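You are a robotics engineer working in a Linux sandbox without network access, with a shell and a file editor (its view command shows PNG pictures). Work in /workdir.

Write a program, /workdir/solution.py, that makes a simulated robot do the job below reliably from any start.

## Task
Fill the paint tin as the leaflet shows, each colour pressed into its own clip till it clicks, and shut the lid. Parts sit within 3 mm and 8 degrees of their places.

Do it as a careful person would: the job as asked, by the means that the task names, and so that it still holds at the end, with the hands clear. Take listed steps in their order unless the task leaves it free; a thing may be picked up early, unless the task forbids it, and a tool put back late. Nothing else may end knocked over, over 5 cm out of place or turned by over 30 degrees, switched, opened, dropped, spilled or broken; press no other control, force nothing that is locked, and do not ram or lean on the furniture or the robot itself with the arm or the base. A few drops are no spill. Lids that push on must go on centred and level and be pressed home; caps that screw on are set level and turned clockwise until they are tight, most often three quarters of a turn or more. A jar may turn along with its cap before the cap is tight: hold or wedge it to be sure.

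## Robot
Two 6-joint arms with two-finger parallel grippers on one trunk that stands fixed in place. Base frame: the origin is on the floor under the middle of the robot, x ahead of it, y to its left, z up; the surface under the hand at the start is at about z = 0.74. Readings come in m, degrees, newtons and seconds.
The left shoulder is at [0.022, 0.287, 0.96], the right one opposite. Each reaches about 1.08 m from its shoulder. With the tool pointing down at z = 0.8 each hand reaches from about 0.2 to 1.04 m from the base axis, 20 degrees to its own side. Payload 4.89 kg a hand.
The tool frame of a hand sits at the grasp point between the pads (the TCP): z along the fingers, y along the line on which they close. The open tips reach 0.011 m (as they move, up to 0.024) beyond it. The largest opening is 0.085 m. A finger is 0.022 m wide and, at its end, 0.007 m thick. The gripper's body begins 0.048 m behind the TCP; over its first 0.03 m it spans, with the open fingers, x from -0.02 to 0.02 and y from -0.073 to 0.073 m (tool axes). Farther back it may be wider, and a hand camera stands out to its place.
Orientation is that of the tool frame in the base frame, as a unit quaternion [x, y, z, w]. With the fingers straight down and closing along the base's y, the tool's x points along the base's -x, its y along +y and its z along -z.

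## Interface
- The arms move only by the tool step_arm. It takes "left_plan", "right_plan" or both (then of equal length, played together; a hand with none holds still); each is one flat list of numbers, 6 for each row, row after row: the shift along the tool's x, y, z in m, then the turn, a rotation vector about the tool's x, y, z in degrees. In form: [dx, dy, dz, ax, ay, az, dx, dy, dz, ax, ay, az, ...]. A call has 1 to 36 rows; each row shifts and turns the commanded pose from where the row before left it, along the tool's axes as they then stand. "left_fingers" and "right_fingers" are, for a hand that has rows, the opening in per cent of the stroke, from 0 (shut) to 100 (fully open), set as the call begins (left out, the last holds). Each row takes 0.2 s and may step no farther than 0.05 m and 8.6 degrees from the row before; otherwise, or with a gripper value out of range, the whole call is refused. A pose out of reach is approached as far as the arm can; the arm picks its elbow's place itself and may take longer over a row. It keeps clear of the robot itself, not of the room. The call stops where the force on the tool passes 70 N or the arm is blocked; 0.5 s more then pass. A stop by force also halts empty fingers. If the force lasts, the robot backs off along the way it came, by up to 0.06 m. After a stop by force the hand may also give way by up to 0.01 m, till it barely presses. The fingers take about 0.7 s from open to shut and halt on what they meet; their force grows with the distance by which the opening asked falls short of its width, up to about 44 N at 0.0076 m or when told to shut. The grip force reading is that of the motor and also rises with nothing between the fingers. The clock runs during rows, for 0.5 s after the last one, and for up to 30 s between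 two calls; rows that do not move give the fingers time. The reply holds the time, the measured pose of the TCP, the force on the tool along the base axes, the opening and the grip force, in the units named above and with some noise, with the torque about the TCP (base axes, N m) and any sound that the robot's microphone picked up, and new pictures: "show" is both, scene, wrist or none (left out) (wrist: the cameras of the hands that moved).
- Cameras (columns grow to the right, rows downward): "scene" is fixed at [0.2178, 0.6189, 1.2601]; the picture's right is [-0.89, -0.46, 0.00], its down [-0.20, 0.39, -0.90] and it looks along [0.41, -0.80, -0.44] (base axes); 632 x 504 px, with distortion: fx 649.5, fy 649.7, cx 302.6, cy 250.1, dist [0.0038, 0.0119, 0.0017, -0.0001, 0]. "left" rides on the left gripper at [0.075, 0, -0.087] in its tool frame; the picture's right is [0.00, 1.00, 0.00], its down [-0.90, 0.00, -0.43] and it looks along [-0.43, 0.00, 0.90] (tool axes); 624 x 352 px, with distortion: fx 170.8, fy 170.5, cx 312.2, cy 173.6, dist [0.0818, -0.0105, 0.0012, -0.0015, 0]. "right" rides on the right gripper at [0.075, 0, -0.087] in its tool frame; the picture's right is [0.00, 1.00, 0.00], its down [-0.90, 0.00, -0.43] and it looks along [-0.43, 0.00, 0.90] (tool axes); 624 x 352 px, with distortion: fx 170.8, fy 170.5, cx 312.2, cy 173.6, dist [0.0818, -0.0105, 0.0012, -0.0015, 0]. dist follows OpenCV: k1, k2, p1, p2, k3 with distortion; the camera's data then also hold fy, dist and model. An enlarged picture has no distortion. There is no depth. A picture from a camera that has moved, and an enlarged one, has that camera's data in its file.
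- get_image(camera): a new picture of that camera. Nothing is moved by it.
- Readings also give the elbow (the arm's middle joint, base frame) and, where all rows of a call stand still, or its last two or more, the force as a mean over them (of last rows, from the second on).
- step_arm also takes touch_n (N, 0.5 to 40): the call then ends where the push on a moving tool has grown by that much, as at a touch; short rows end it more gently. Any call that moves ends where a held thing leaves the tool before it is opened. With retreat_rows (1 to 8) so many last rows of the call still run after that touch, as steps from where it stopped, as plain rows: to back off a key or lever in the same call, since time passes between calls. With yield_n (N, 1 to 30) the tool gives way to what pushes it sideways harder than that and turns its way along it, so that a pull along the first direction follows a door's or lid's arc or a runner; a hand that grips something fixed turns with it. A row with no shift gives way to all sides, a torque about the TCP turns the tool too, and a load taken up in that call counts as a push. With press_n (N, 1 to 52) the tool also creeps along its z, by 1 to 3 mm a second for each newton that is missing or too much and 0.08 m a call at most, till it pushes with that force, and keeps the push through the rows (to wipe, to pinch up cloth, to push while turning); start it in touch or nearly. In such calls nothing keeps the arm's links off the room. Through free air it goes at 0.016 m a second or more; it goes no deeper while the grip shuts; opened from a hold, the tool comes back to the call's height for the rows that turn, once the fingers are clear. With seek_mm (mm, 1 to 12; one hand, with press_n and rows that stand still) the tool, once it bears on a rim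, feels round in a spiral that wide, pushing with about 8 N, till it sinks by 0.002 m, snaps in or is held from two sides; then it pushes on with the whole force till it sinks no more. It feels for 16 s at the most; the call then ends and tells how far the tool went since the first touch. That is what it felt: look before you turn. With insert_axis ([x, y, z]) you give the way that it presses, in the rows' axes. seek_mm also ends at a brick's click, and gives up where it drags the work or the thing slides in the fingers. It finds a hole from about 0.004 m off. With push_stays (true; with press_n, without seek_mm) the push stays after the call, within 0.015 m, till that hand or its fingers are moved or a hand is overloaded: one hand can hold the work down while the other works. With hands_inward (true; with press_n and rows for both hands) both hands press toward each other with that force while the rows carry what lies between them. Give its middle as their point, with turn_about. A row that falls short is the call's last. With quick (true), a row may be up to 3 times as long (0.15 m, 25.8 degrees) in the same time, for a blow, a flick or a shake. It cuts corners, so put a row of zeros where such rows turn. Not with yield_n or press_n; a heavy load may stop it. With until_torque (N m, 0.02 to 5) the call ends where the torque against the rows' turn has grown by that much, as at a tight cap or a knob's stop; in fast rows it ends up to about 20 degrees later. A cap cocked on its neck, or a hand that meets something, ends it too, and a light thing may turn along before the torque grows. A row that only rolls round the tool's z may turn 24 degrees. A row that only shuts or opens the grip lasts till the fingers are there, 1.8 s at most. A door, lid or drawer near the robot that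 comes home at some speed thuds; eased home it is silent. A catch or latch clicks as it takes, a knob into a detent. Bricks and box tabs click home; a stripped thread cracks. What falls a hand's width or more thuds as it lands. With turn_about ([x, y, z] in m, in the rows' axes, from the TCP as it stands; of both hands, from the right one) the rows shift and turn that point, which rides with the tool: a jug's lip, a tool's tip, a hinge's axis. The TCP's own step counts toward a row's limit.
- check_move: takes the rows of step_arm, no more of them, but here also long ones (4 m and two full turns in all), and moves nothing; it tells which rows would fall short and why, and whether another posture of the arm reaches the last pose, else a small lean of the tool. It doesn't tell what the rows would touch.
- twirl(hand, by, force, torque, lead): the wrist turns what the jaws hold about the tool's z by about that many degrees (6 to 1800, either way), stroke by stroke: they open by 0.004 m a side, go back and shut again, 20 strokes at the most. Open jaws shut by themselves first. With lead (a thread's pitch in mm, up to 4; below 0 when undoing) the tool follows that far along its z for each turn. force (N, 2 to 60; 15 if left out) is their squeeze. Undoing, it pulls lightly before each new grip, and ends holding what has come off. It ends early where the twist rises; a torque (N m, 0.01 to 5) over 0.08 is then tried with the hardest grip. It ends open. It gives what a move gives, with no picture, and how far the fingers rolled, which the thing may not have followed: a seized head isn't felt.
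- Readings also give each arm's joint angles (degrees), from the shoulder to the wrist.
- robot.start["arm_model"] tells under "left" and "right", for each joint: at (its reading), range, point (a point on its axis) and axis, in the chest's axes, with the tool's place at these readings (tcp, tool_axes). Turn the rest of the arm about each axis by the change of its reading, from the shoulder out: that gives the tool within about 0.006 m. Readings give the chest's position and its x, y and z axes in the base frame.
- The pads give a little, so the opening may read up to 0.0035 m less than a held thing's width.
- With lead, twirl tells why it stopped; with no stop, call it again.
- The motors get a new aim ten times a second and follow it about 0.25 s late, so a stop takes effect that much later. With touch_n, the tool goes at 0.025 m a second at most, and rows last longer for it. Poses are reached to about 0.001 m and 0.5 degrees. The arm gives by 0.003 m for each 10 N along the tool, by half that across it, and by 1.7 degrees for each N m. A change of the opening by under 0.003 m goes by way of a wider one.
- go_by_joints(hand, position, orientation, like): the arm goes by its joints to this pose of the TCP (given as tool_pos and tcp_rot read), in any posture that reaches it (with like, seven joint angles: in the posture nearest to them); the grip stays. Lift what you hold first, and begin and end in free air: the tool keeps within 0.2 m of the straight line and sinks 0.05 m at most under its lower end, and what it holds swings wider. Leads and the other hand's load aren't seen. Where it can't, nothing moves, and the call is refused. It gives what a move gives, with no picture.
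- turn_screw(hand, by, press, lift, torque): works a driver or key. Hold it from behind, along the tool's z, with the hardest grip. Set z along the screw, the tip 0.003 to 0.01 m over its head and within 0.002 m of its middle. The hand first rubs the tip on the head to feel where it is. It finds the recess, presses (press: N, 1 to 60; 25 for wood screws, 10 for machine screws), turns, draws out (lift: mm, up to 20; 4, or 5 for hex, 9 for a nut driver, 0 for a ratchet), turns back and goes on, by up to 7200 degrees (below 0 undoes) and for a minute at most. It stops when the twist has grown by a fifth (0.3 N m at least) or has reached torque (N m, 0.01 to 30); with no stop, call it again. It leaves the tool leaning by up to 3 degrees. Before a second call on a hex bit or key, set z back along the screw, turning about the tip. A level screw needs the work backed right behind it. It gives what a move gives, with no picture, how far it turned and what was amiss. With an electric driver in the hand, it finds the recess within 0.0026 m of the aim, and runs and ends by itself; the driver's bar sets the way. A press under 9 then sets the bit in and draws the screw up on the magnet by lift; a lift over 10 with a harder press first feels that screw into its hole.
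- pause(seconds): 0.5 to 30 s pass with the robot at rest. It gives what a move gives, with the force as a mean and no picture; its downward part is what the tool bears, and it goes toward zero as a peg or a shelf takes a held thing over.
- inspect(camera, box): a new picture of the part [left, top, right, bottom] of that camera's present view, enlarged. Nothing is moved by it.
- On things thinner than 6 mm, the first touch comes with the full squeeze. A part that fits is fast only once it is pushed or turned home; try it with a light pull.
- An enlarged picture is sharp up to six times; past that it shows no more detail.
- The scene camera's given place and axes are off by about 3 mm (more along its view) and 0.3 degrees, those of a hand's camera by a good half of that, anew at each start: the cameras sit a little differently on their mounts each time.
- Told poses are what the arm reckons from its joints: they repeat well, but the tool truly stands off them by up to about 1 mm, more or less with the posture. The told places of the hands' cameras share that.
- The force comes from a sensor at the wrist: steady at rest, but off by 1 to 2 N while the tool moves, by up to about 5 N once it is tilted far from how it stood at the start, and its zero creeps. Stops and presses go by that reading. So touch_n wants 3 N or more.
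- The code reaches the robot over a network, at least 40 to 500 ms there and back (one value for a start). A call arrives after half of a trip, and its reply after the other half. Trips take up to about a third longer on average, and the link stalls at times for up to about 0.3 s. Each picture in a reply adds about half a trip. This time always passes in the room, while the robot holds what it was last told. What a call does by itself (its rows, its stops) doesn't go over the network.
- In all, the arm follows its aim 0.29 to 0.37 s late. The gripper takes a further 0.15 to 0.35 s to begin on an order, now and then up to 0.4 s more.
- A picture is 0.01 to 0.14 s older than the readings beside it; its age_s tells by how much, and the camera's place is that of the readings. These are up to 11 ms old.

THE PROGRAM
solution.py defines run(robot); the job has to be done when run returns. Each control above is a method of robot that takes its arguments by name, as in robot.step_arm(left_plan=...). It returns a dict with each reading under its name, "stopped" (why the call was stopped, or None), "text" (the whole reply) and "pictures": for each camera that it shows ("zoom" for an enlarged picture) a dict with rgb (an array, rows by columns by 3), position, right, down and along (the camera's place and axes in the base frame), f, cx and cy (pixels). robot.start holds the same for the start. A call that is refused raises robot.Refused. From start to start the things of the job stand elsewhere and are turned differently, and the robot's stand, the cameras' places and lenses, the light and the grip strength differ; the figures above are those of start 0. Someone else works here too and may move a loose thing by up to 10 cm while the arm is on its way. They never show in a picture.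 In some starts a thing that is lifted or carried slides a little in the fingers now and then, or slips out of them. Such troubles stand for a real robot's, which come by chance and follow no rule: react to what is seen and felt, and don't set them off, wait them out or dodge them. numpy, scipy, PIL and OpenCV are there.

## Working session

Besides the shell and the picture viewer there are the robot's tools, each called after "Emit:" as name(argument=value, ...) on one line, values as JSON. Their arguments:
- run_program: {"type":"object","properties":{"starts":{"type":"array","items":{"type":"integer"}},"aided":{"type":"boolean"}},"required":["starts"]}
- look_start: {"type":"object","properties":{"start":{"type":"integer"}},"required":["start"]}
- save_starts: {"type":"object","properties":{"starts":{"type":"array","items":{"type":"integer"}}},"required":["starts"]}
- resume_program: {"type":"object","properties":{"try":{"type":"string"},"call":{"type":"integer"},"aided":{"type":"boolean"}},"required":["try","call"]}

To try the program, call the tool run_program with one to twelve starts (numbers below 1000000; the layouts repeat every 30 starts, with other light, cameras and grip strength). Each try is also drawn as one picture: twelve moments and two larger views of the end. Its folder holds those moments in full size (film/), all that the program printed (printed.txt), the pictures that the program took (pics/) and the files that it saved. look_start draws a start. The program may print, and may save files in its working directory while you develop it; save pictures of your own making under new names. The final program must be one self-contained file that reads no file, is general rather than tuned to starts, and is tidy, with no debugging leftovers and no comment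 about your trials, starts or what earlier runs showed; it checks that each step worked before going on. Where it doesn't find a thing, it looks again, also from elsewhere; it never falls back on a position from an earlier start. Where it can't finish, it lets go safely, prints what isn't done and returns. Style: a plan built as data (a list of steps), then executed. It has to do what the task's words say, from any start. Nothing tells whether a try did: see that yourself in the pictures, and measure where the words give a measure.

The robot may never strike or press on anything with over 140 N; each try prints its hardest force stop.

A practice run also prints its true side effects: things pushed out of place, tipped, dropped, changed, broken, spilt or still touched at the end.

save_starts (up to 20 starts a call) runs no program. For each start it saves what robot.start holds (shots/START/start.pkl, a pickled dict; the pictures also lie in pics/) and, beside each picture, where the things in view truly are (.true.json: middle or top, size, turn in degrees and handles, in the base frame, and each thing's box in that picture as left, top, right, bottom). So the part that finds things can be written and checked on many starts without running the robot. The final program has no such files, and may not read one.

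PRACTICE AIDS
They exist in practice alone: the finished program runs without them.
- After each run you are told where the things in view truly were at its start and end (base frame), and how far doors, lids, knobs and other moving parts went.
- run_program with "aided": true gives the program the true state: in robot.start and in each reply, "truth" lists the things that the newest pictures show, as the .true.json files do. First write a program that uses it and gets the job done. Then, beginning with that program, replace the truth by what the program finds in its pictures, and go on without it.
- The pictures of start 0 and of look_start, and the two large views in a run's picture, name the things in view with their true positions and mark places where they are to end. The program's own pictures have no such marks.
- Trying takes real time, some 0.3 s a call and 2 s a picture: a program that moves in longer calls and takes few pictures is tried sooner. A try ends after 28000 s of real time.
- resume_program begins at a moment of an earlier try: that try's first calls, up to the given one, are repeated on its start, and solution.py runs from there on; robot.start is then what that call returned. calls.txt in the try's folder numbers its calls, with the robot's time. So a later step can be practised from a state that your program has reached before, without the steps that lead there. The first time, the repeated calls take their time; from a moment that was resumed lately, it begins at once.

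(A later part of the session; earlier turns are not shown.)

```bash
cd /workdir; cat src/c_things.py
```

```text
# ---------------------------------------------------------------- the things

TABLE = 740.0
FLOOR = 5.5  # of the tray, over the table
POCKET_DEPTH = 3.5
BLOCK_TOP = 11.8 * UP
LID_OPEN = 112.0
LID_AJAR = 68.0  # its hinge still holds it there
SHUT_HEIGHT = 24.0
HINGE = pose(0, 59.5, 10.5)
LID_PIECES = [((0, 0, 11.5), (94, 58, 1.5)), ((0, -60, 4), (18, 3, 2)),  # middles and half sizes: panel, lip, rims
              *(((x, 0, 6.5), (1.5, 58, 6.5)) for x in (-92.5, 92.5)),
              *(((0, y, 6.5), (94, 1.5, 6.5)) for y in (-56.5, 56.5))]
LEAFLET_LEAN = tilt(about_y=30)
LEAFLET_HALF = np.array([20, 216, 153])

BRUSH_HOLDERS = (-79, -50, 20, 49)
CLIPS = [(-74 + 22.4 * column, y) for y in (33, -33) for column in range(6)]
COLOURS = {  # in the order of the clips; a block's face against its white rim
    'yellow': (0.92, 0.79, 0.23), 'orange': (0.90, 0.49, 0.24), 'red': (0.75, 0.27, 0.27),
    'pink': (0.91, 0.53, 0.68), 'purple': (0.49, 0.34, 0.61), 'blue': (0.28, 0.36, 0.72),
    'teal': (0.27, 0.59, 0.61), 'green': (0.33, 0.56, 0.29), 'tan': (0.86, 0.73, 0.54),
    'brown': (0.46, 0.32, 0.26), 'grey': (0.56, 0.57, 0.60), 'black': (0.26, 0.25, 0.27),
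}


@dataclass(eq=False)
class Kind:
    """A kind of thing, in a frame on its underside with the axes that it has in the tin."""
    half: tuple
    pattern: Pattern
    outline: np.ndarray
    solid: Solid = None
    axle: int = None  # the axis about which it is round
    rough: np.ndarray = None  # more edges, to tell a fit from its look-alikes in the search
    edge_tint: object = None
    middle_x: float = 0.0
    turns: tuple = (0, 180)  # those that leave it the same
    grip_yaws: tuple = (0, 90, 180, 270)
    grips: tuple = ((0, 7),)  # x and z of the finger tips; only the first suits the seat
    lowest: float = -2.5  # the height over its seat to which it is lowered
    seat_lean: float = 10.0  # how far the hand may lean when it seats the part
    level: float = 0.0  # at which it lies over the table at first

    def box(self, frame):
        return frame @ pose(self.middle_x, 0, self.half[2]), np.array(self.half)

    def corners(self, frame, margin):
        middle, half = self.box(frame)
        return apply(middle, np.array(list(product((-1, 1), repeat=3))) * (half + [margin, margin, 0]))


def pocket_outline(z, counts):
    return np.vstack([*(rectangle(x, y, z, 9.8, 15.3, -1, counts, spacing=7) for x, y in CLIPS),
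                      *(rectangle(-18, y, z, 69, 18.1, 1, counts, spacing=7) for y in (33, -33)),
                      rectangle(72, 30, z, 14, 18, -1, counts), rectangle(72, 30, z, 17, 21, 1, counts),
                      circle(72, -30, z, 14.6, -1, counts), rectangle(72, -30, z, 18, 18, 1, counts)])


def brush_outline():
    """About the middle of the red handle, with ferrule and hair toward +x."""
    xs = np.r_[np.arange(-41, 43, 4), np.arange(47, 72, 2)]
    radii = np.interp(xs, [44.4, 60.5, 65, 76], [4.25, 2.9, 3.25, 0.6])
    sides = [[x, 0, 4.5, 0, side, ALWAYS, radius, EITHER] for x, radius in zip(xs, radii) for side in (-1, 1)]
    ends = [[x, y, z, np.sign(x), 0, counts, rounding, BRIGHTER] for y in np.linspace(-1, 1, 6)
            for x, z, counts, rounding in ((44.4, 8.6, ALWAYS, 0), (-43, 7.7, TOP, 1))]
    return np.array(sides + ends, float)


def block_solid():
    """A white pan with a coloured band around it and the paint, darker than its rim, on top."""
    edges, marks = list(box_edges([9.4, 14.9, 5.85])[0]), []
    for (x, y), share in product(((1, 0), (-1, 0), (0, 1), (0, -1)), (-0.6, 0.6)):
        out, along = np.array([x, y, 0]), np.array([-y, x, 0])
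        side = (out + share * along) * [9.5, 15, 0]
        top = side + 5.9 * UP
        edges += [[side + z * UP, along, out, out] for z in (-2.7, 3.7)] + [[top - 1.05 * out, along, UP, UP]]
        marks.append([top - 0.6 * out, top - 3 * out, UP])
    return Solid(np.array(edges), np.zeros(len(edges)), np.array(marks),
                 lambda rim, paint: np.tanh(4 * (WHITENESS(rim) - WHITENESS(paint))) - 0.3, 0.79)


def dipper_solid():
    """Its mouth is shaded unevenly, its underside plain."""
    ring = circle(0, 0, 7.5, 9)[:, :3]
    marks = [[point, other, UP] for point, other in zip(ring, np.roll(ring, 11, 0))]
    return Solid(*cylinder_edges(2, 13.8, 7.3, 16, 2), np.array(marks),
                 lambda one, other: np.tanh(4 * abs(WHITENESS(one) - WHITENESS(other))) - 0.3, 0.77)


def brush_solid():
    """The red handle; the ferrule is yellower than what lies behind the other end."""
    marks = [[[x, 0, 0], [-x, 0, 0], UP] for x in range(48, 59, 2)]
    return Solid(*cylinder_edges(0, 4.25, 44, 6, 10), np.array(marks),
                 lambda ferrule, ground: SPONGE_TINT(ferrule) - SPONGE_TINT(ground), 0.66, REDNESS, (-1, -1, 1))


WHITENESS, REDNESS = balance(0, 0.3, 0.7), balance(1, -1, 0)
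SPONGE_TINT, PAPER_TINT = balance(0, 1, -1), balance(-0.6, 0, 1)
TIN = Kind((94, 58, 5), Pattern(10, balance(0, 0, 1), strips(91, 55, (-4, 4), 8, 5), 2.0, range(0, 180, 3), 0.08),
           pocket_outline(FLOOR + POCKET_DEPTH, TOP), turns=(0,),
           rough=np.vstack([pocket_outline(FLOOR + POCKET_DEPTH, ALWAYS), pocket_outline(FLOOR, FOOT),
                            rectangle(0, 0, 10, 94, 58, spacing=3),
                            rectangle(0, 0, 10, 91, 55, side=-1, change=BRIGHTER, spacing=3)]))
BLOCK = Kind((9.5, 15, 5.85),
             Pattern(11.8, WHITENESS, strips(8.9, 14.4, (0, -2.4), 0, 2) + strips(8.9, 14.4, (0, 2.4), 0, 2),
                     0.8, range(0, 180, 6), 0.07),
             rectangle(0, 0, 11.8, 8.45, 13.95, counts=ALWAYS, change=BRIGHTER, spacing=1.5), block_solid())
PAD = Kind((13, 17, 7), Pattern(13.5, yellowness, strips(12.5, 16.5, (-2, 2), 2, 3), 1.0, range(0, 180, 6), 0.12),
           np.vstack([rectangle(0, 0, z, 11.4, 15.4, counts=counts, rounding=1.5, change=DARKER, spacing=2)
                      for z, counts in ((12.5, TOP), (1.5, FOOT))]),
           Solid(*box_edges([12.6, 16.6, 6.6]), np.array([[UP] * 3]), lambda *_: np.ones(1), 0.5, SPONGE_TINT),
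           edge_tint=SPONGE_TINT)
DIPPER = Kind((14, 14, 7.5), Pattern(12, balance(-1, 0, 1), strips(14, 14, (-4, 8), 4, 7), 1.5, range(0, 90, 45), 0.08),
              np.vstack([circle(0, 0, 15, radius, counts=ALWAYS) for radius in (12.8, 14)]), dipper_solid(), 2,
              turns=tuple(range(0, 360, 30)), grip_yaws=tuple(range(0, 360, 30)))
BRUSH = Kind((60, 4.5, 4.5),
             Pattern(4.5, REDNESS,
                     [[(x, 0, 20, 5), (x, y, 20, 3)] for x in (-33, -11, 11, 33) for y in (-9, 9)]
                     + [[(39 * end, 0, 10, 5), (50 * end, 0, 10, 5)] for end in (-1, 1)], 1.5, range(0, 180, 3), 0.12),
             brush_outline(), brush_solid(), 0, middle_x=16, turns=(0,), grip_yaws=(0, 180),
             grips=tuple(product((10, -10, 30, -30), (2.5, 3.8))),
             lowest=2.8, seat_lean=20.0, level=9.9)
KINDS = (BLOCK, BRUSH, PAD, DIPPER)  # the most distinctive first


@dataclass(eq=False)
class Part:
    name: str
    kind: Kind
    seat: np.ndarray  # in the tin's frame
    frame: np.ndarray = None  # where it lies loose, if that is known
    last_seen: np.ndarray = None
    seated: bool = False
    misses: tuple = ()  # the poses of the tool in which taking it has failed

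    def lose(self, near):
        self.frame, self.seated, self.last_seen = None, False, near[:3, 3]


def list_parts():
    parts = [Part(name, BLOCK, pose(x, y, FLOOR)) for name, (x, y) in zip(COLOURS, CLIPS)]
    parts += [Part('dipper', DIPPER, pose(72, -30, FLOOR)), Part('pad', PAD, pose(72, 30, FLOOR)),
              Part('brush', BRUSH, pose(-31, 0, FLOOR + 1.8))]
    return {part.name: part for part in parts}


def lid_frame(tin, angle):
    """Under the middle of the lid, with the tin's axes when the lid is shut."""
    return tin @ HINGE @ tilt(-angle) @ pose(y=-HINGE[1, 3])


@dataclass
class Sighting:
    frame: np.ndarray
    shares: list  # of the edges across x, and across y, that were found where they belong
    clarity: float

    @property
    def clear(self):
        """Enough to tell a thing from others."""
        return self.good and sum(self.shares) > 1.44

    @property
    def good(self):
        return min(self.shares) > 0.55

    @property
    def fair(self):
        """Enough to confirm that a thing is where it was expected."""
        return min(self.shares) > 0.45 and max(self.shares) > 0.55


def measure(view, kind, guess, boxes, reach=5.0, turn=8.0, free=FLAT):
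    """Fit a thing's outline near a guess of its pose."""
    if kind is DIPPER:
        turn, free = 0, free[:-1]
    if kind.edge_tint:
        view = view.tinted(kind.edge_tint)
    rough = kind.outline if kind.rough is None else kind.rough
    guess = search_outline(view, guess, rough, reach, turn, boxes)
    guess = search_outline(view, guess, rough, min(reach, 4), turn / 3, boxes)
    frame = fit_outline(view, guess, kind.outline, free, boxes).frame
    across = [kind.outline[abs(kind.outline[:, column]) > 0.7] for column in (3, 4)]
    matches = [match_outline(view, frame, edges, 0.6, boxes) for edges in across]
    clarity = sum(np.minimum(match.strengths, 4).sum() for match in matches) / (1 + sum(m.sought for m in matches))
    return Sighting(frame, [match.share(0.45) for match in matches], clarity)


def measure_either_way(view, kind, guess, boxes, reach=6.0):
    """The same, for a guess that may be the wrong way round."""
    ways = (0,) if 180 in kind.turns else (0, 180)
    sightings = [measure(view, kind, guess @ pose(yaw=way), boxes, reach) for way in ways]
    return max(sightings, key=lambda sighting: sighting.clarity)


def locate_leaflet(views, near, boxes):
    """The middle of the leaflet's foot, by where its paper borders on the table and on its two lowest pictures."""
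    pairs = [[(y, 8), (y, -8)] for y in range(-200, 201, 25)]
    pairs += [[(side * paper, z), (side * other, z)] for side in (-1, 1) for z in (28, 48, 68)
              for paper, other in ((204, 220), (168, 140), (36, 64))]
    points = apply(LEAFLET_LEAN, np.pad(pairs, ((0, 0), (0, 0), (1, 0))))
    for step, reach_x, reach_y, turn, slack in ((12, 216, 360, 12, 0), (3, 12, 12, 4, 0.03)):
        frames = np.array([pose(x, y) @ near @ pose(yaw=yaw) for x, y, yaw in product(
            range(-reach_x, reach_x + 1, step), range(-reach_y, reach_y + 1, step), range(-turn, turn + 1, step // 3))])
        places = np.einsum('nij,klj->nkli', frames[:, :3, :3], points) + frames[:, None, None, :3, 3]
        votes = 0
        for view in views:
            tints = PAPER_TINT(view.sample(places))
            shown = view.contains(places).all(2) & ~view.hides(boxes, places[:, :, 1])
            votes = votes + shown * np.tanh(8 * (tints[..., 0] - tints[..., 1] - 0.15))
        scores = np.clip(votes, -1, 1).mean(1)
        best = frames[scores >= scores.max() - slack]
        near = pose(*best[:, :3, 3].mean(0), np.mean([yaw_of(frame) for frame in best]))
    return near, scores.max()


def fallen_guesses(kind, centre, radius, boxes, count=250000):
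    """Random turns of a part, mostly nearly on a face, and places of its middle where it rests on the boxes."""
    random = np.random.default_rng(0)
    faces = Rotation.from_rotvec([[0, 0, 0], [0, 0, 0], [0, 90, 0], [90, 0, 0]], degrees=True)
    faces = faces[random.integers(1 if kind is BRUSH else 4, size=count)]
    leans = random.normal(size=(count, 3)) * random.choice([0, 2, 7], (count, 1)) / max(kind.half)
    spins = Rotation.from_rotvec(np.outer(random.uniform(0, 2 * np.pi, count), UP))
    turns = (spins * Rotation.from_rotvec(leans) * faces).as_matrix()
    places = centre + random.uniform(-radius, radius, (count, 3))
    line = np.arange(-radius - 80, radius + 81)
    cells = grid(centre[0] + line, centre[1] + line, TABLE)
    heights = np.max([z * (box_distances(boxes, cells + z * UP) < 0) for z in range(26)], axis=0)
    points = places[:, None] * [1, 1, 0] + kind.solid.edges[:36:2, 0] @ turns.transpose(0, 2, 1)
    column, row = np.rint(points[..., :2] - cells[0, 0, :2]).astype(int).transpose(2, 0, 1)
    places[:, 2] = (TABLE + heights[row, column] - points[..., 2]).max(1) + random.uniform(-3, 1, count)
    return turns, places


def locate_fallen(views, kind, centre, radius, ground, neighbours):
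    """The pose of a part that lies any way up near a centre, and how clearly it shows."""
    def doubt(turns, places):
        """Without end for what cannot be; some for a pose that may borrow a neighbour's edges."""
        lowest = places[:, 2] + (turns[:, 2] @ solid.edges[:, 0].T).min(1)
        gap = box_distances(neighbours, places) - kind.half[2]
        return np.where((lowest > TABLE - 1.5) & (lowest < TABLE + 23) & (gap > -2), 0.08 * (gap < 0), np.inf)

    solid, found = kind.solid, []
    turns, places = fallen_guesses(kind, centre, radius, ground + neighbours)
    kept = doubt(turns, places) < np.inf
    rough, _ = improve_guesses(views, solid, turns[kept], places[kept], doubt,
                               [(1.6, 3000, 25), (1.0, 500, 60), (0.6, 100, 80)])
    for way in ((1, 1, 1), solid.other_way):
        turns, places = np.tile(rough[:3, :3] * way, (20, 1, 1)), np.tile(rough[:3, 3], (20, 1))
        middle, score = improve_guesses(views, solid, turns, places, doubt, [(0.6, 20, 60), (0.3, 10, 100)])
        if kind.axle is not None:
            spins = [middle @ twist(np.r_[0, 0, 0, angle * np.eye(3)[kind.axle]]) for angle in range(0, 360, 2)]
            middle = max(spins, key=lambda spun: spun[2, 2 - kind.axle])
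        evidence = np.mean([mark_score(view, solid, middle) for view in views])
        found.append((score + 0.5 * evidence, middle @ pose(z=-kind.half[2]), score))
    return max(found, key=lambda entry: entry[0])[1:]


def upper_face(frame):
    return np.argmax([(frame @ face)[2, 2] for face in FACES])


def settled(kind, frame):
    """A roughly measured pose, levelled if it is nearly level, and put on the table if it is nearly there."""
    to_face = pose(z=kind.half[2]) @ FACES[upper_face(frame)]
    lying, on_table = frame @ to_face, TABLE + abs(to_face[:3, 2]) @ kind.half
    if lean_of(lying) > 220 / max(kind.half):
        return frame
    x, y, z = lying[:3, 3]
    return pose(x, y, on_table if abs(z - on_table) < 2.5 else z, yaw_of(lying)) @ inverse(to_face)


def tumbled(kind, frame):
    """Whether a part that lies so has to be stood on the table before it can be taken to its seat."""
    return kind is not BRUSH and (frame[2, 2] < 0.9999 or abs(frame[2, 3] - TABLE) > 0.1)


def face_colour(view, frame, boxes):
    """A block's colour against the rim beside it, so that light and shade cancel."""
    normals = np.pad(BLOCK.outline[:, 3:5], ((0, 0), (0, 1)))
    face, rim = (apply(frame, BLOCK.outline[:, :3] + out * normals) for out in (-1.8, 0.5))
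    shown = ~view.hides(boxes, rim)
    return np.median((view.sample(face) / np.maximum(view.sample(rim), 1))[shown], axis=0)


def colour_name(colour):
    """The likeliest of the leaflet's colours, given that glare pales a face and shade darkens it."""
    def distance(name):
        known = np.array(COLOURS[name])
        spread = np.vstack([0.025 * np.eye(3), 0.07 * (1 - known), 0.05 * known])
        return (colour - known) @ np.linalg.solve(spread.T @ spread, colour - known)

    return min(COLOURS, key=distance)
```

```bash
cd /workdir; cat src/d_hands.py; cat dev/log.py dev/s.sh
```

```text
# ---------------------------------------------------------------- hands

FLIP = tilt(about_y=180)  # fingers down, the camera looking toward +x
PLATES = np.array([[0, 0, 1, 11], [1, 0, 0, 0], [0, 1, 0, 0], [0, 0, 0, 1.0]])
STROKE = 85.0
ROLL_LIMIT = 166.0
MAX_ROWS = 36

Posture = namedtuple('Posture', 'spare radius pan roll joints')


class Trouble(Exception):
    """Something did not go as planned."""


def tip_reach(opening):
    """How far the finger tips stand beyond the TCP; they swing on links."""
    return np.sqrt(57.15 ** 2 - (opening / 2 - 4.9) ** 2) - 32.8


def tool_at(tips, opening):
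    """The tool's pose from that of the middle between its tips, whose z points back along the fingers."""
    return tips @ FLIP @ pose(z=-tip_reach(opening))


def tip_height(tool, opening):
    """The height of the lowest corner of the finger tips."""
    return tool[2, 3] + tool[2, 2] * tip_reach(opening) - abs(tool[2, :2]) @ [11, opening / 2 + 7.5]


@cache
def gripper_spheres(opening):
    """The gripper with its camera as rows of x, y, z and radius in the tool frame."""
    tip, pad = tip_reach(opening), opening / 2
    low, knuckle = np.array([pad + 27, tip - 49]), np.array([min(57.5 + 0.3 * pad, 63), -64 - 0.5 * pad])
    finger = [[x, pad + y, tip - z, 1] for x in (-10, -3.5, 3.5, 10) for y in (1, 6.5) for z in (1, 10)]
    finger += [[x, pad + 9, tip - z, 5] for x in (-4, 4) for z in (10, 20, 32)]
    finger += [[x, *(low + t * (knuckle - low)), 7] for x in (-10, 0, 10) for t in np.linspace(0, 1, 6)]
    finger += [[x, 13 + t * (pad - 5.5), -78 + t * (tip + 36), 7] for x in (-14, 14) for t in (0, 0.5, 1)]
    body = [[25 * np.cos(a), 25 * np.sin(a), -108, 14] for a in np.arange(10) * np.pi / 5]
    body += [[0, 0, -135, 40], [0, 0, -175, 44], [0, 0, -242, 60], [82, 0, -98, 21], [55, 0, -113, 9]]
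    body += [[-45, y, z, 14] for y in (-9, 9) for z in (-92, -110)]
    return np.vstack([finger, np.multiply(finger, [1, -1, 1, 1]), body])


def finger_outline(opening):
    """The grey plates of the fingers, in PLATES, a frame on their side toward the camera."""
    pad, end = opening / 2, tip_reach(opening) - 3
    rows = [[side * (pad + y), end - z, depth, side, 0, ALWAYS, 0, EITHER] for side in (-1, 1)
            for y, depth in ((0, -22), (1.47, 0), (6.51, 0)) for z in range(5, 32, 2)]
    rows += [[side * (pad + y), end - z, 0, 0, 1, ALWAYS, 0, change] for side in (-1, 1)
             for y in np.linspace(2.9, 5.1, 6) for z, change in ((0, BRIGHTER), (34.1, EITHER))]
    return np.array(rows)


class Link:
    """Calls the robot, and keeps its latest readings and what it heard."""

    def __init__(self, robot):
        self.robot = robot
        self.readings = dict(robot.start)
        self.heard = Counter()

    def call(self, control, **arguments):
        try:
            reply = getattr(self.robot, control)(**arguments)
        except self.robot.Refused as refusal:
            raise Trouble(f'{control} was refused: {refusal}') from refusal
        self.readings.update(reply)
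        for line in reply['text'].splitlines():
            if line.startswith('heard'):
                self.heard.update(line.replace(',', ' ').split())
        return reply


class Hand:
    """One arm with its gripper and camera."""

    def __init__(self, link, name):
        self.link, self.name = link, name
        start = link.robot.start
        self.aim = self.tool = self.earlier = self.told_tool()
        self.wide = View(start['pictures'][name])
        self.camera = inverse(self.tool) @ self.wide.told
        self.mount = np.eye(4)
        self.calibrated = False
        model = start['arm_model'][name]
        points, across = 1000 * np.array(model['point']), np.array(model['axis'][1])
        in_plane = points - np.outer(points @ across, across)
        along = np.array(model['tool_axes'][2])
        from_wrist = 1000 * np.array(model['tcp']) - points[5]
        self.shoulder = points[0] + 1000 * np.array(start['chest position'])
        self.side_offset = (points[5] - points[0]) @ across
        self.stretch = np.linalg.norm(np.diff(in_plane[[0, 3, 4]], axis=0), axis=1).sum()
        self.tool_length = from_wrist @ along
        self.wrist_link = np.linalg.norm(from_wrist - self.tool_length * along)

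    def told_tool(self):
        frame = pose(*1000 * np.array(self.link.readings[self.name + '_tool_pos']))
        frame[:3, :3] = Rotation.from_quat(self.link.readings[self.name + '_tcp_rot']).as_matrix()
        return frame

    @property
    def opening(self):
        return 1000 * self.link.readings[self.name + '_opening']

    def posture(self, tools):
        """For a stack of tool poses: spare reach, the wrist's distance and bearing, its roll and its two joints."""
        tools = np.asarray(tools)
        wrist = tools[:, :3, 3] - self.tool_length * tools[:, :3, 2]
        x, y, _ = (wrist - self.shoulder).T
        radius = np.hypot(x, y)
        pan = np.arctan2(y, x) - np.arcsin(np.clip(self.side_offset / radius, -1, 1))
        across = np.c_[-np.sin(pan), np.cos(pan), np.zeros(len(pan))]
        ahead = np.cross(tools[:, :3, 2], across)
        ahead /= np.linalg.norm(ahead, axis=1)[:, None]
        second = wrist - self.wrist_link * ahead
        first = second - self.side_offset * across
        roll = np.arctan2(-(ahead * tools[:, :3, 1]).sum(1), -(ahead * tools[:, :3, 0]).sum(1))
        spare = self.stretch - np.linalg.norm(first - self.shoulder, axis=1)
        return Posture(spare, radius, np.degrees(pan), np.degrees(roll), np.stack([first, second], 1))

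    def spare_reach(self, tools):
        """The least reach left over at these poses; below zero where one can't be taken."""
        arm = self.posture(tools)
        return min(arm.spare.min() - 3, arm.radius.min() - 293, 10 * (ROLL_LIMIT - abs(arm.roll).max()))

    def clearances(self, tools, spheres, boxes):
        tools = np.array(tools)
        centres = np.einsum('nij,kj->nki', tools[:, :3, :3], spheres[:, :3]) + tools[:, None, :3, 3]
        centres = np.concatenate([centres, self.posture(tools).joints], axis=1)
        return (box_distances(boxes, centres) - np.r_[spheres[:, 3], 68, 68]).min(1)

    def coordinates(self, tool):
        """Position, yaw and leans of a pose, the yaw unwound as the wrist has to turn."""
        yaw, pitch, bank = Rotation.from_matrix((tool @ FLIP)[:3, :3]).as_euler('ZYX', degrees=True)
        arm = self.posture([tool])
        return np.r_[tool[:3, 3], arm.pan + arm.roll + wrap(yaw - arm.pan - arm.roll), pitch, bank]

    def between(self, first, second, step, turn, eased=False):
        """The poses on the straight way from one pose to another, without the first."""
        start = self.coordinates(first)
        change = self.coordinates(second) - start
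        count = max(np.linalg.norm(change[:3]) / step, abs(change[3:]).sum() / turn)
        shares = np.linspace(0, 1, int(count * (np.pi / 2 if eased else 1)) + 2)[1:]
        values = start + ((1 - np.cos(np.pi * shares)) / 2 if eased else shares)[:, None] * change
        tools = np.tile(np.eye(4), (len(values), 1, 1))
        tools[:, :3, :3] = Rotation.from_euler('ZYX', values[:, 3:], degrees=True).as_matrix()
        tools[:, :3, 3] = values[:, :3]
        return tools @ FLIP

    def move(self, *targets, step=45.0, opening=None, still=0, touch=None, bearing=False):
        """Go through the targets, and return why the arm stopped short, if it did."""
        path = [self.aim]
        for target in targets:
            path.extend(self.between(path[-1], target, step, 8.4, eased=touch is None))
        path.extend([path[-1]] * max(still, 0 if targets else 1))
        for begin in range(0, len(path) - 1, MAX_ROWS):
            piece = path[begin:begin + MAX_ROWS + 1]
            rows = np.array([untwist(inverse(a) @ b) for a, b in zip(piece, piece[1:])])
            rows[:, :3] /= 1000
            arguments = {self.name + '_plan': rows.round(7).ravel().tolist()}
            if opening is not None and begin == 0:
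                arguments[self.name + '_fingers'] = float(np.clip(100 * opening / STROKE, 0, 100))
            if touch is not None:
                arguments['touch_n'] = touch
            stopped = self.link.call('step_arm', **arguments)['stopped']
            self.track(piece, stopped, bearing)
            if stopped:
                return stopped
        return None

    def track(self, piece, stopped, bearing):
        """Rows build on the commanded pose, which no reading tells; keep an estimate of it."""
        self.aim, self.tool = piece[-1], self.told_tool()
        row = np.argmin([np.linalg.norm(tool - self.tool) for tool in piece])
        self.earlier = piece[max(row - 3, 0)]  # the arm runs on by so many rows before it notices a loss
        error = untwist(inverse(self.aim) @ self.tool)
        if stopped or not bearing:
            far_off = stopped or abs(error).max() > 2.5
            self.aim = self.aim @ twist(error * (1.0 if far_off else 0.4))

    def look(self, points):
        """An enlarged picture that holds these points of the room."""
        pixels = self.wide.project(np.asarray(points), self.tool @ self.camera)
        size = self.wide.size
        span = np.clip(pixels.max(0) - pixels.min(0), size / 6, size)
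        corner = np.clip((pixels.max(0) + pixels.min(0) - span) / 2, 0, size - span)
        return self.enlarge([*corner, *(corner + span)])

    def overview(self):
        """An enlarged picture of all that lies before the finger tips."""
        (x, y), f = self.wide.middle, self.wide.focal[0]
        return self.enlarge([x - f, max(y - f, 0), x + f, y + 0.12 * f])

    def enlarge(self, box):
        reply = self.link.call('inspect', camera=self.name, box=[int(value) for value in box])
        view = View(reply['pictures']['zoom'], self.mount)
        self.tool = view.told @ inverse(self.camera)
        return view

    def calibrate(self):
        """Learn how the camera sits on its mount from where it sees the open fingers."""
        view = self.look(apply(self.tool, list(product((-16, 16), (-55, 55), (-32, 18)))))
        outline, plates = finger_outline(self.opening), self.tool @ PLATES
        fits = [fit_outline(view, search_outline(view, plates @ pose(z=depth), outline, 9, 0), outline,
                            (0, 1, 2), reaches=(0.9, 0.6, 0.4)) for depth in range(-8, 9)]
        match = max(fits, key=Match.share)
        tips = match_outline(view, match.frame, outline[outline[:, 7] == BRIGHTER], 0.8, ())
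        if match.share() > 0.8 and tips.share(0.5) > 0.7:
            self.correct_mount(view, plates @ inverse(match.frame))
            self.calibrated = True

    def correct_mount(self, view, shift):
        """Shift the camera of a view, and with it that of all later ones."""
        view.frame = shift @ view.frame
        self.mount = inverse(view.told) @ view.frame

    def finger_boxes(self):
        """What the gripper hides from its own camera."""
        pad, tip = self.opening / 2, tip_reach(self.opening)
        pieces = [(pad + 4.2, tip - 19, (11.5, 4, 20)), (pad + 10, tip - 22, (9, 6, 18)),
                  (pad + 18, tip - 65, (18, 22, 26)), (20, -110, (30, 20, 40))]
        return [(self.tool @ pose(0, side * y, z), np.array(half)) for y, z, half in pieces for side in (-1, 1)]

    def route(self, goal, spheres, boxes, detours, climb_cost):
        """The cheapest free way to a pose, as a list of poses, by way of any of the detours."""
        nodes = [self.aim, goal] + [node for node in detours if self.spare_reach([node]) > 0]
        room = self.clearances(nodes, spheres, boxes)
        places = np.array([self.coordinates(node) for node in nodes])
        lengths = np.linalg.norm((places[:, None] - places) * [1, 1, 1, 0.7, 2, 2], axis=2)
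        heights = places[:, 2] - places[:, 2].min()
        costs = 40 + lengths * (1 + climb_cost * (heights[:, None] + heights) / 200)

        @cache
        def gap(first, second):
            tools = self.between(nodes[first], nodes[second], 9.0, 5.0)
            arm = self.posture(tools)
            if arm.spare.min() < 0 or arm.radius.min() < 220 or abs(arm.roll).max() > ROLL_LIMIT + 5:
                return -np.inf
            least = self.clearances(tools, spheres, boxes).min()
            at_ends = min(room[0] if first == 0 else np.inf, room[1] if second == 1 else np.inf)
            return np.inf if least > at_ends - 1 else least

        for margin in (8, 4, 1):
            queue, reached = [(0.0, 0.0, [0])], set(np.flatnonzero(room[2:] < margin) + 2)
            while queue:
                _, cost, path = heapq.heappop(queue)
                if path[-1] in reached or (len(path) > 1 and gap(*path[-2:]) < margin):
                    continue
                if path[-1] == 1:
                    return [nodes[index] for index in path[1:]]
                reached.add(path[-1])
                for index in set(range(len(nodes))) - reached:
                    further = cost + costs[path[-1], index]
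                    heapq.heappush(queue, (further + lengths[index, 1], further, path + [index]))
        raise Trouble(f'the {self.name} hand finds no free way')


# ---- development logging (not part of the final program)
import time as _time, functools as _ft, pickle as _pk, traceback as _tb
np.set_printoptions(precision=2,suppress=True,linewidth=200)
_S={'n':0,'t':0,'pic':0}
_F=[None]
FREE=(0,1,2,3,4,5)
def _log(*a):
    if _F[0] is None: _F[0]=open('log.txt','w')
    print('%4d %6.1f'%(_S['n'],_S['t']),*a,file=_F[0],flush=True)
def _p(f): return None if f is None else np.r_[f[:3,3],yaw_of(f),lean_of(f)]
_call=Link.call
def _c(self,control,**kw):
    r=_call(self,control,**kw); _S['n']+=1; _S['t']=r.get('time',_S['t'])
    h=[l for l in r['text'].splitlines() if l.startswith('heard')]
    if r.get('stopped') or h:
        n='right' if 'right_plan' in kw else 'left'
        _log('   ',control,'stopped:',str(r.get('stopped')).replace('the force on the tool changed by as much','TOUCH').replace('stopped in row','')[:110],h,np.array(r.get(n+'_tool_pos'))*1000,r.get(n+'_force'),r.get(n+'_opening'))
    return r
Link.call=_c
_enl=Hand.enlarge
def _e(self,box):
    v=_enl(self,box); v.n=_S['n']; pic=dict(self.link.readings['pictures']['zoom'])
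    pic['rgb']=cv2.imencode('.png',pic['rgb'])[1]
    _pk.dump(dict(pic=pic,mount=self.mount,tool=self.tool,opening=self.opening),open('p%04d.pkl'%v.n,'wb')); return v
Hand.enlarge=_e
_KN=lambda k:{id(BLOCK):'block',id(PAD):'pad',id(DIPPER):'dipper',id(BRUSH):'brush',id(TIN):'tin'}.get(id(k),'tin')
_meas=measure
def measure(view,kind,guess,boxes,*a,**k):
    m=_meas(view,kind,guess,boxes,*a,**k)
    if _S.get('quiet'): return m
    who=(["?"]+[f.name for f in _tb.extract_stack()[:-1] if hasattr(Job,f.name)])[-1]
    with open('meas.pkl','ab') as f: _pk.dump(dict(n=view.n,kind=_KN(kind),guess=guess,boxes=boxes,a=a,k=k,frame=m.frame,share=min(m.shares),who=who),f)
    _log('    measure',who,_KN(kind),'q',np.array(m.shares),_p(m.frame),'d',untwist(inverse(guess)@m.frame))
    if who=='check_hold': _log('       free',untwist(inverse(guess)@_meas(view,kind,m.frame,boxes,1,1,FREE).frame),'level',untwist(inverse(guess)@_meas(view,kind,m.frame,boxes,1,1,LEVEL).frame)[:3])
    return m
_lf=locate_fallen
def locate_fallen(views,kind,*a):
    f,s=_lf(views,kind,*a); _log('    fallen',[v.n for v in views],'score %.2f'%s,kind.box(f)[0][:3,3],'tilt %.0f'%np.degrees(np.arccos(f[2,2])))
    _pk.dump(([v.n for v in views],_KN(kind),a,f,s),open('f%04d.pkl'%_S['n'],'wb')); return f,s
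_hc=Bench.height_in_clip
def _h(self,part,views):
    _S['quiet']=1; r=_hc(self,part,views); _S['quiet']=0; _log('    height',part.name,'%.2f'%r); return r
Bench.height_in_clip=_h
_fc=face_colour
def face_colour(view,frame,*a):
    c=_fc(view,frame,*a); _log('    colour',c,colour_name(c),frame[:2,3]); return c
_cal=Hand.calibrate
def _cl(self):
    _cal(self); _log('calibrate',self.name,self.calibrated,untwist(self.camera@self.mount@inverse(self.camera))[:3])
Hand.calibrate=_cl
def _wrap(name):
    f=getattr(Job,name)
    @_ft.wraps(f)
    def g(self,*a,**k):
        d=[(x.part.name,x.hand.name,x.width,'lean %.0f'%lean_of(x.part.frame@x.hold),x.seat is not None,round(x.cost),None if x.rest is None else 'rest %.0f'%x.rest[2,2]) if isinstance(x,Grasp) else x.name if isinstance(x,Part) else x for x in a if isinstance(x,(str,int,float,Grasp,Part))]
        _log(name,*d,'cpu %.0f'%_time.process_time())
        try: r=f(self,*a,**k)
        except Trouble as e:
            if not getattr(e,'seen',0): _log('TROUBLE',name,e); e.seen=1
            raise
        if name=='calibrate': _log('  mount',untwist(self.hand.mount),_p(self.bench.tin))
        if name=='map_room': _log('  room',[(f[:3,3],h) for f,h in self.bench.room])
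        if name=='press': _log('  lid' if a[1]==5 else '  pressed',r+24*(a[1]==5))
        if name=='lid_height': _log('  lid',r)
        if name=='pick': _log('  opening',self.hand.opening)
        if name=='press_home' and self.held: _log('  home',r,untwist(inverse(a[0])@self.hand.tool@inverse(self.held.hold)))
        return r
    setattr(Job,name,g)
for _n in 'find_tin map_room calibrate search pick set_down insert press_home fit swing_lid shut_lid park press secure_clips recover lid_height review look_closely find_again'.split():
    if hasattr(Job,_n): _wrap(_n)
PLAN=[(a,getattr(Job,b.__name__),c) for a,b,c in PLAN]
#!/bin/bash
# summary of unusual events
for d in /workdir/runs/$1*; do echo "== $(basename $d) miss $(grep -c 'home False' $d/log.txt) $(grep -o 'heard: [a-z, ]*' $d/log.txt | sed 's/heard://' | tr -d , | tr ' ' '\n' | grep . | sort | uniq -c | tr -s ' \n' ' ') $(grep ' lid [0-9]' $d/log.txt | awk '{printf "lid %.1f ",$4}') $(grep calibrate $d/log.txt | cut -c24- | tr '\n' ' ')"
[ -n "$2" ] && grep -E "DROP|TROUBLE|fallen|TRUTH|rest |False, |search|pop|thud" $d/log.txt | grep -v "test drop" | sed -E 's/ +/ /g; s/^ ?([0-9]+) [0-9.]+/\1/; s/fallen \[[^]]*\]/fallen/; s/step_arm stopped: //; s/ cpu [0-9]+//' | tr -d "'" | cut -c1-110; done; true
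```

```bash
cd /workdir; cat src/e_bench.py
```

```text
# ---------------------------------------------------------------- what is known, and what follows from it

HOVER = pose(z=-45)  # from a grasp back to where the hand looks at the part
CARRY_HEIGHT = 32.0
GRIP_MARGINS = (10.0, 6.0, 4.0)
LID_HOLDS = [(44, 30), (36, 40), (60, 20)]  # openings with which the fingers straddle the lid, and their leans
SQUEEZE = 12.0
PRESS_OPENING = 8.0
TIGHT = 200.0  # what it adds to a grasp's cost that the fingers may brush against something


@dataclass
class Grasp:
    part: Part
    hold: np.ndarray  # the tool in the part's frame
    width: float
    cost: float
    central: bool = False  # whether the fingers are where the seat leaves room for them
    rest: np.ndarray = None  # for a tumbled part: its pose when it is set down on the table's origin
    hand: Hand = None
    margin: float = 0.0
    seat: np.ndarray = None  # where this hold can put the part, in the tin's frame

    @property
    def open(self):
        return self.width + self.margin

    @property
    def shut(self):
        return max(self.width - SQUEEZE, 0) if self.rest is None else 0

    def holds(self):
        return self.shut + 5 < self.hand.opening < self.width + 2.5


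def upright_grasps(part, leans=(0,)):
    """The ways to hold a part from above."""
    kind = part.kind
    for lean, (x, z), yaw in product(leans, kind.grips, kind.grip_yaws):
        width, central = 2 * kind.half[0 if yaw % 180 else 1], (x, z) == kind.grips[0]
        tips = pose(x, 0, max(z, 1.5 + 11 * abs(np.sin(np.radians(lean)))), yaw) @ tilt(about_y=lean)
        yield Grasp(part, tool_at(tips, width), width, 3 * abs(lean) + (0 if central else 40 + z), central)


@cache
def turning_grasps(part, face):
    """The ways to hold a part with that face up; taken aslant and set down aslant the other way, it turns over."""
    kind, middle, grasps = part.kind, pose(z=part.kind.half[2]), []
    body = np.array(list(product(np.linspace(-0.9, 0.9, 9), repeat=3))) * kind.half
    for yaw, lean, roll in product(range(0, 360, 15), range(-75, 76, 15), (0, 90, -90)):
        turn = FACES[face] @ pose(yaw=yaw) @ tilt(about_y=lean)
        radial = kind is DIPPER and abs(turn[2, 1]) < 0.1
        askew = 0 if radial else abs(wrap(yaw, 90))
        if abs(lean + roll) > 45 or (askew and abs(lean) > 15):
            continue
        width = 2 * (kind.half[0] if radial else abs(turn[:3, 1]) @ kind.half)
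        rest = tilt(about_y=lean + roll) @ turn.T
        rest = raised(rest, kind.half[abs(rest[2, :3]).argmax()])
        turns_left = 1 - (abs(rest[2, 2]) if kind is PAD else rest[2, 2])
        for back, aside in product((-2, -0.5, 1, 3, 5, 8), (0, -3, 3, -6, 6)):
            tips = turn @ pose(aside, 0, back)
            x, _, z = apply(inverse(tips), body * UP if radial else body).T
            covered, depth = np.mean((abs(x) < 11) & (z > 0)), z[abs(x) < 11].max()
            cost = (150 * turns_left + rest[2, 3] + 5 * askew + abs(aside) / 3
                    + 100 * max(0.5 - covered, 0) + 18 * max(7.2 - depth, 0))
            if covered > 0.2 and depth > 3 and tip_height(tool_at(rest @ tips, width), width) > 1.2:
                grasps.append(Grasp(part, tool_at(middle @ tips, width), width, cost, rest=rest @ inverse(middle)))
    return grasps


def righting_grasps(part, frame):
    """The ways to hold a part that lies tumbled at a frame, the best first."""
    grasps = []
    for grasp in turning_grasps(part, upper_face(frame)):
        tool = frame @ grasp.hold
        if tool[2, 2] < -0.61 and tip_height(tool, grasp.width) > TABLE + 1:
            grasps.append(replace(grasp, cost=grasp.cost + 0.4 * lean_of(tool)))
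    return sorted(grasps, key=lambda grasp: grasp.cost)


def staging(seat):
    """Where a part waits over the tray, far enough forward for the hand to clear the lid."""
    return pose(0, min(10 - seat[1, 3], 0), CARRY_HEIGHT - seat[2, 3]) @ seat


def entry(seat):
    """Where a part passes between its staging and its seat."""
    return pose(0, -4 if seat[1, 3] > 10 else 0, 16) @ seat


def lid_steps(start, end):
    """Along a swing of the lid: its angle, the point (from the hinge) that a finger bears on,
    whether that is the rear finger (1) or the front one (-1), and how far it reaches past the point."""
    rim, back, lip = (0, -117.5, 0), (0, -117.5, 13), np.array([0, -122.5, 2.8])
    if end > start:
        return [(angle, rim, -1, 11) for angle in (*np.linspace(start - 5, end - 0.5, 20), end - 5)]
    steps = [(angle, back, 1, 12) for angle in np.linspace(start + 5, LID_AJAR, 20)]
    if end > 0:
        return steps + [(LID_AJAR + 5, back, 1, 12)]
    steps += [(angle, lip, -1, 6.3 + angle / 3) for angle in np.linspace(7, 0, 40) ** 2]
    return steps + [(0, lip - [0, out, 0], -1, 6.3) for out in np.linspace(0.4, 5, 12)]


class Bench:
    """Where everything on the table is, as far as it has been seen."""

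    def __init__(self, hands):
        self.hands = hands
        self.parts = list_parts()
        self.tin = None
        self.lid_angle = LID_OPEN
        self.room = []
        self.brush_rest = []
        self.work_area = None  # the outline of where the parts lay at first, and no one else's things

    def lid_boxes(self):
        lid = lid_frame(self.tin, self.lid_angle)
        return [(lid @ pose(*middle), np.array(half)) for middle, half in LID_PIECES]

    def tray_boxes(self):
        return [TIN.box(self.tin)] + [(self.tin @ pose(x, 0, 10), np.array([3, 8, 3.5])) for x in BRUSH_HOLDERS]

    def fixed_boxes(self):
        return self.room + ([] if self.tin is None else self.lid_boxes() + self.tray_boxes())

    def seated_blocks(self):
        return [part for part in self.parts.values() if part.seated and part.kind is BLOCK]

    def clip_tops(self):
        return apply(self.tin, [[x, y, FLOOR] + BLOCK_TOP for x, y in CLIPS])

    def tray(self):
        """The tin as it looks now: the rims of the seated blocks add to its outline."""
        rims = [BLOCK.outline[::3] + np.pad(part.seat[:3, 3], (0, 5)) for part in self.seated_blocks()]
        return replace(TIN, outline=np.vstack([TIN.outline, *rims]), rough=np.vstack([TIN.rough, *rims]))

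    def align(self, views):
        """Measure the tray anew in those views that show it, and correct them so that they agree on it."""
        blinds, points = self.room + self.lid_boxes() + self.part_boxes(), apply(self.tin, TIN.outline[:, :3])
        sightings = {view: measure(view, self.tray(), self.tin, blinds, 12, 6)
                     for view in views if view.contains(points).mean() > 0.5}
        frames = {view: sighting.frame for view, sighting in sightings.items() if sighting.good}
        if frames:
            self.tin = self.tin @ twist(np.mean([untwist(inverse(self.tin) @ frame) for frame in frames.values()], 0))
        for view, frame in frames.items():
            view.frame = self.tin @ inverse(frame) @ view.frame

    def height_in_clip(self, part, views):
        """How far a block stands proud of its seat, by its parallax; endless if it isn't seen in its pocket."""
        seat, blinds, equations = self.tin @ part.seat, self.lid_boxes() + self.part_boxes(without=part), []
        for view in views:
            sighting = measure(view, BLOCK, seat, blinds, 2.5, 3)
            if sighting.good:
                ray = apply(seat, BLOCK_TOP) - view.frame[:3, 3]
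                equations.append(np.c_[np.eye(2), -ray[:2] / ray[2], (sighting.frame - seat)[:2, 3]])
        if len(equations) < 2:
            return np.inf
        equations = np.vstack(equations)
        *aside, height = np.linalg.lstsq(equations[:, :3], equations[:, 3], rcond=None)[0]
        return height if np.hypot(*aside) < 1.2 else np.inf

    def place_of(self, part):
        return self.tin @ part.seat if part.seated and self.tin is not None else part.frame

    def part_boxes(self, without=None, kinds=KINDS):
        places = [(part, self.place_of(part)) for part in self.parts.values()
                  if part is not without and part.kind in kinds]
        return [part.kind.box(frame) for part, frame in places if frame is not None]

    def boxes(self, without=None):
        rest = [] if without is self.parts['brush'] else self.brush_rest
        return self.fixed_boxes() + rest + self.part_boxes(without)

    def depth_in_work_area(self, point):
        return cv2.pointPolygonTest(self.work_area, tuple(point[:2]), True)

    def off_seat(self, part, frame):
        """How far a pose puts the part's ends from where its seat wants them."""
        seat, ends = self.tin @ part.seat, part.kind.corners(pose(), 0).reshape(2, 4, 3).mean(1)
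        if part.kind is DIPPER:
            ends = np.outer([0, 2 * part.kind.half[2]], UP)
        return min(np.linalg.norm(apply(seat @ pose(yaw=turn), ends) - apply(frame, ends), axis=1).max()
                   for turn in part.kind.turns)

    def seat_for(self, grasp):
        """The better way round to seat a part so held, fingers fore and aft of it, and what that costs."""
        options = [(None, 60.0)]
        for turn in grasp.part.kind.turns if grasp.central else ():
            seat = grasp.part.seat @ pose(yaw=turn)
            tool = seat @ grasp.hold
            tools = [self.tin @ tool, self.tin @ staging(seat) @ grasp.hold]
            if (abs(tool[1, 1]) > 0.95 and lean_of(tool) < grasp.part.kind.seat_lean + 1
                    and grasp.hand.spare_reach(tools) > 0
                    and grasp.hand.clearances(tools, gripper_spheres(grasp.width), self.room).min() > 8):
                camera_outside = abs(tool[0, 3] + 75 * tool[0, 0]) > 100
                options.append((seat, 20.0 * camera_outside + abs(grasp.hand.posture(tools).roll[0]) / 30))
        return min(options, key=lambda option: option[1])

    def workable(self, part, frame, grasps):
        """Of the grasps of a part lying at that frame, those that a hand can reach, in the clear and in sight."""
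        boxes = [box for box in self.boxes(without=part)
                 if box_distances([box], frame[:3, 3]) < (500 if max(box[1]) > 90 else 180)]
        for grasp in (replace(grasp, hand=hand, margin=margin, cost=grasp.cost + 8 * (GRIP_MARGINS[0] - margin))
                      for grasp in grasps for hand in self.hands for margin in GRIP_MARGINS):
            tools = [frame @ grasp.hold @ pose(z=back) for back in np.linspace(0, 2 * HOVER[2, 3], 11)]
            if grasp.hand.spare_reach(tools) < 2:
                continue
            room = grasp.hand.clearances(tools[:1], gripper_spheres(grasp.width), boxes)[0]
            if room > -1:
                room = min(room, *grasp.hand.clearances(tools, gripper_spheres(grasp.open), boxes))
            grasp.cost += 4 * max(10 - room, 0) + 30 * max(3 - room, 0) + TIGHT * (room < 0.8)
            if grasp.rest is None:
                eye = (tools[0] @ HOVER @ grasp.hand.camera)[:3, 3]
                hidden = hidden_from(eye, boxes, apply(frame, part.kind.outline[:, :3])).mean()
                grasp.seat, seat_cost = self.seat_for(grasp)
                grasp.cost += seat_cost + 100 * hidden
                if hidden > 0.3:
                    continue
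            if room > -1:
                yield grasp

    def resting_place(self, grasp, near):
        """A free place on the table for a held part, from which it can be taken on."""
        part, hand, boxes = grasp.part, grasp.hand, self.boxes()
        spots = grid(np.arange(300, 950, 25), np.arange(-550, 300, 25), TABLE).reshape(-1, 3)
        spots = [spot for spot in spots if self.depth_in_work_area(spot) > 10]
        spots.sort(key=lambda spot: np.linalg.norm(spot - near[:3, 3]) + 0.7 * np.linalg.norm(spot - self.tin[:3, 3]))
        spheres = gripper_spheres(grasp.open)
        spine = [[part.kind.middle_x + share * part.kind.half[0], 0, 5] for share in np.linspace(-1, 1, 5)]
        rest = pose() if grasp.rest is None else grasp.rest

        def handy(frame):
            grasps = righting_grasps(part, frame)[:24] if tumbled(part.kind, frame) else list(upright_grasps(part))
            return any(onward.cost < grasps[0].cost + 45 and onward.hand.spare_reach([frame @ onward.hold]) > 25
                       for onward in self.workable(part, frame, grasps))

        for space, spot, turn in product((42, 27), spots, (0, 45, -45, 90, -90, 180)):
            frame = pose(*spot, yaw_of(near @ inverse(rest)) + turn) @ rest
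            tools = [frame @ grasp.hold, frame @ grasp.hold @ HOVER, raised(frame, CARRY_HEIGHT) @ grasp.hold]
            if (box_distances(boxes, apply(frame, spine)).min() > space and hand.spare_reach(tools) > 30
                    and hand.clearances(tools, spheres, self.fixed_boxes()).min() > 25
                    and hand.clearances(tools, spheres, boxes).min() > 8 and handy(frame)):
                return frame
        raise Trouble('there is no free place to set it down')

    def roomy(self, hand, tools, margin):
        """Of poses to look from, those in reach and well clear, also of what may stand in line with the leaflet."""
        boxes = self.fixed_boxes() + [(frame, half * [1, 5, 1]) for frame, half in self.room]
        return [tool for tool, room in zip(tools, hand.clearances(tools, gripper_spheres(STROKE), boxes))
                if room > margin and hand.spare_reach([tool]) > 5]

    def viewpoints(self, cells):
        """Free poses for an overview: the hand, its pose, and which of the cells it sees from there."""
        blinds, found = [(frame, half + 5) for frame, half in self.fixed_boxes()], []
        tools = [pose(x, y, TABLE + z, yaw) @ FLIP for x, y, z, yaw in product(
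            range(400, 950, 75), range(-450, 301, 75), (260, 335), (0, 90, 180, 270))]
        for hand in self.hands:
            for tool in self.roomy(hand, tools, 25):
                camera = tool @ hand.camera
                x, y, depth = apply(inverse(camera), cells).T
                seen = (abs(x) < 0.75 * depth) & (y > -0.85 * depth) & (y < 0.04 * depth)
                seen[seen] = ~hidden_from(camera[:3, 3], blinds, cells[seen])
                found.append((hand, tool, seen))
        return found

    def close_viewpoints(self, hand, points):
        """Four free poses, turned alike and wide apart, from which a hand's camera sees some points."""
        boxes, centre, options = self.fixed_boxes(), points.mean(0), [(0, [])]
        for yaw in (0, 90, 270, 180):
            tools = self.roomy(hand, [pose(*centre[:2], TABLE + z, yaw) @ pose(x, y) @ FLIP
                                      for z, x, y in product((150, 220), (5, 50, 95), range(-140, 141, 70))], 12)
            if len(tools) < 4:
                continue
            eyes = np.array([(tool @ hand.camera)[:3, 3] for tool in tools])
            hidden = np.array([hidden_from(eye, boxes, points).mean() for eye in eyes])
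            slopes = (eyes - centre)[:, :2] / (eyes - centre)[:, 2:]
            fours = np.array(list(combinations(range(len(tools)), 4)))
            spread = np.linalg.norm(slopes[fours][:, None] - slopes[fours][:, :, None], axis=3) ** 0.5
            merits = spread.mean((1, 2)) - hidden[fours].mean(1)
            options.append((merits.max(), [tools[index] for index in fours[merits.argmax()]]))
        return max(options, key=lambda option: round(option[0], 3))[1]

    def pressing_pose(self, point, hands):
        """A hand, and its pose with the lowest edge of its finger tips on a point."""
        for lean, hand, yaw in product((0, 10, -10, 20, -20), hands, (0, 180, 90, 270)):
            tips = pose(*point, yaw_of(self.tin) + yaw) @ tilt(about_y=lean) @ pose(-11 * np.sign(lean))
            tools = [raised(tool_at(tips, PRESS_OPENING), height) for height in (0, 12, 35)]
            room = hand.clearances(tools[1:], gripper_spheres(PRESS_OPENING), self.room + self.lid_boxes()).min()
            if room > 6 and hand.spare_reach(tools) > 3:
                return hand, tools[0]
        raise Trouble('no hand can press there')

    def lid_way(self, end, hands):
        """A hand, its opening, and the poses by which it leads the lid between its fingers to that angle."""
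        for least, (gap, steepest), hand, yaw in product((0, 15, 30), LID_HOLDS, hands, (0, 180)):
            tools = []
            for angle, point, finger, depth in lid_steps(self.lid_angle, end):
                bearing = pose(*apply(HINGE @ tilt(-angle), point)) @ tilt(np.clip(90 - angle, least, steepest))
                tools.append(self.tin @ tool_at(bearing @ pose(0, -finger * gap / 2, -depth, yaw), gap))
            tools = [tools[0] @ HOVER, *tools, tools[-1] @ HOVER]
            if hand.spare_reach(tools) > 10 and hand.clearances(tools, gripper_spheres(gap), self.room).min() > 6:
                return hand, gap, tools
        raise Trouble('no hand can lead the lid')
```

```bash
cd /workdir; ls runs | tail -8; ls runs/031_start162 | grep -v '\.pkl'; cat runs/031_start162/printed.txt; tail -3 runs/031_start162/calls.txt | cut -c1-200; awk 'length>120' final.py; python -m pyflakes final.py 2>&1 | head; sed -n '/ 95 /,/ 200 /p' runs/031_start162/log.txt | grep -v -E "measure|colour|free" | cut -c1-200 | head -70
```

```text
030_start174
030_start177
031_start127
031_start130
031_start162
031_start163
031_start166
031_start177
calls.txt
film
film.png
log.txt
pics
printed.txt
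solution.py
purple: stopped in row 1 (right hand): the held thing left the tool; trying again
The tin is filled and shut.
434 751.0 s step_arm
435 752.7 s step_arm
436 757.8 s step_arm
python3.13: No module named pyflakes
```

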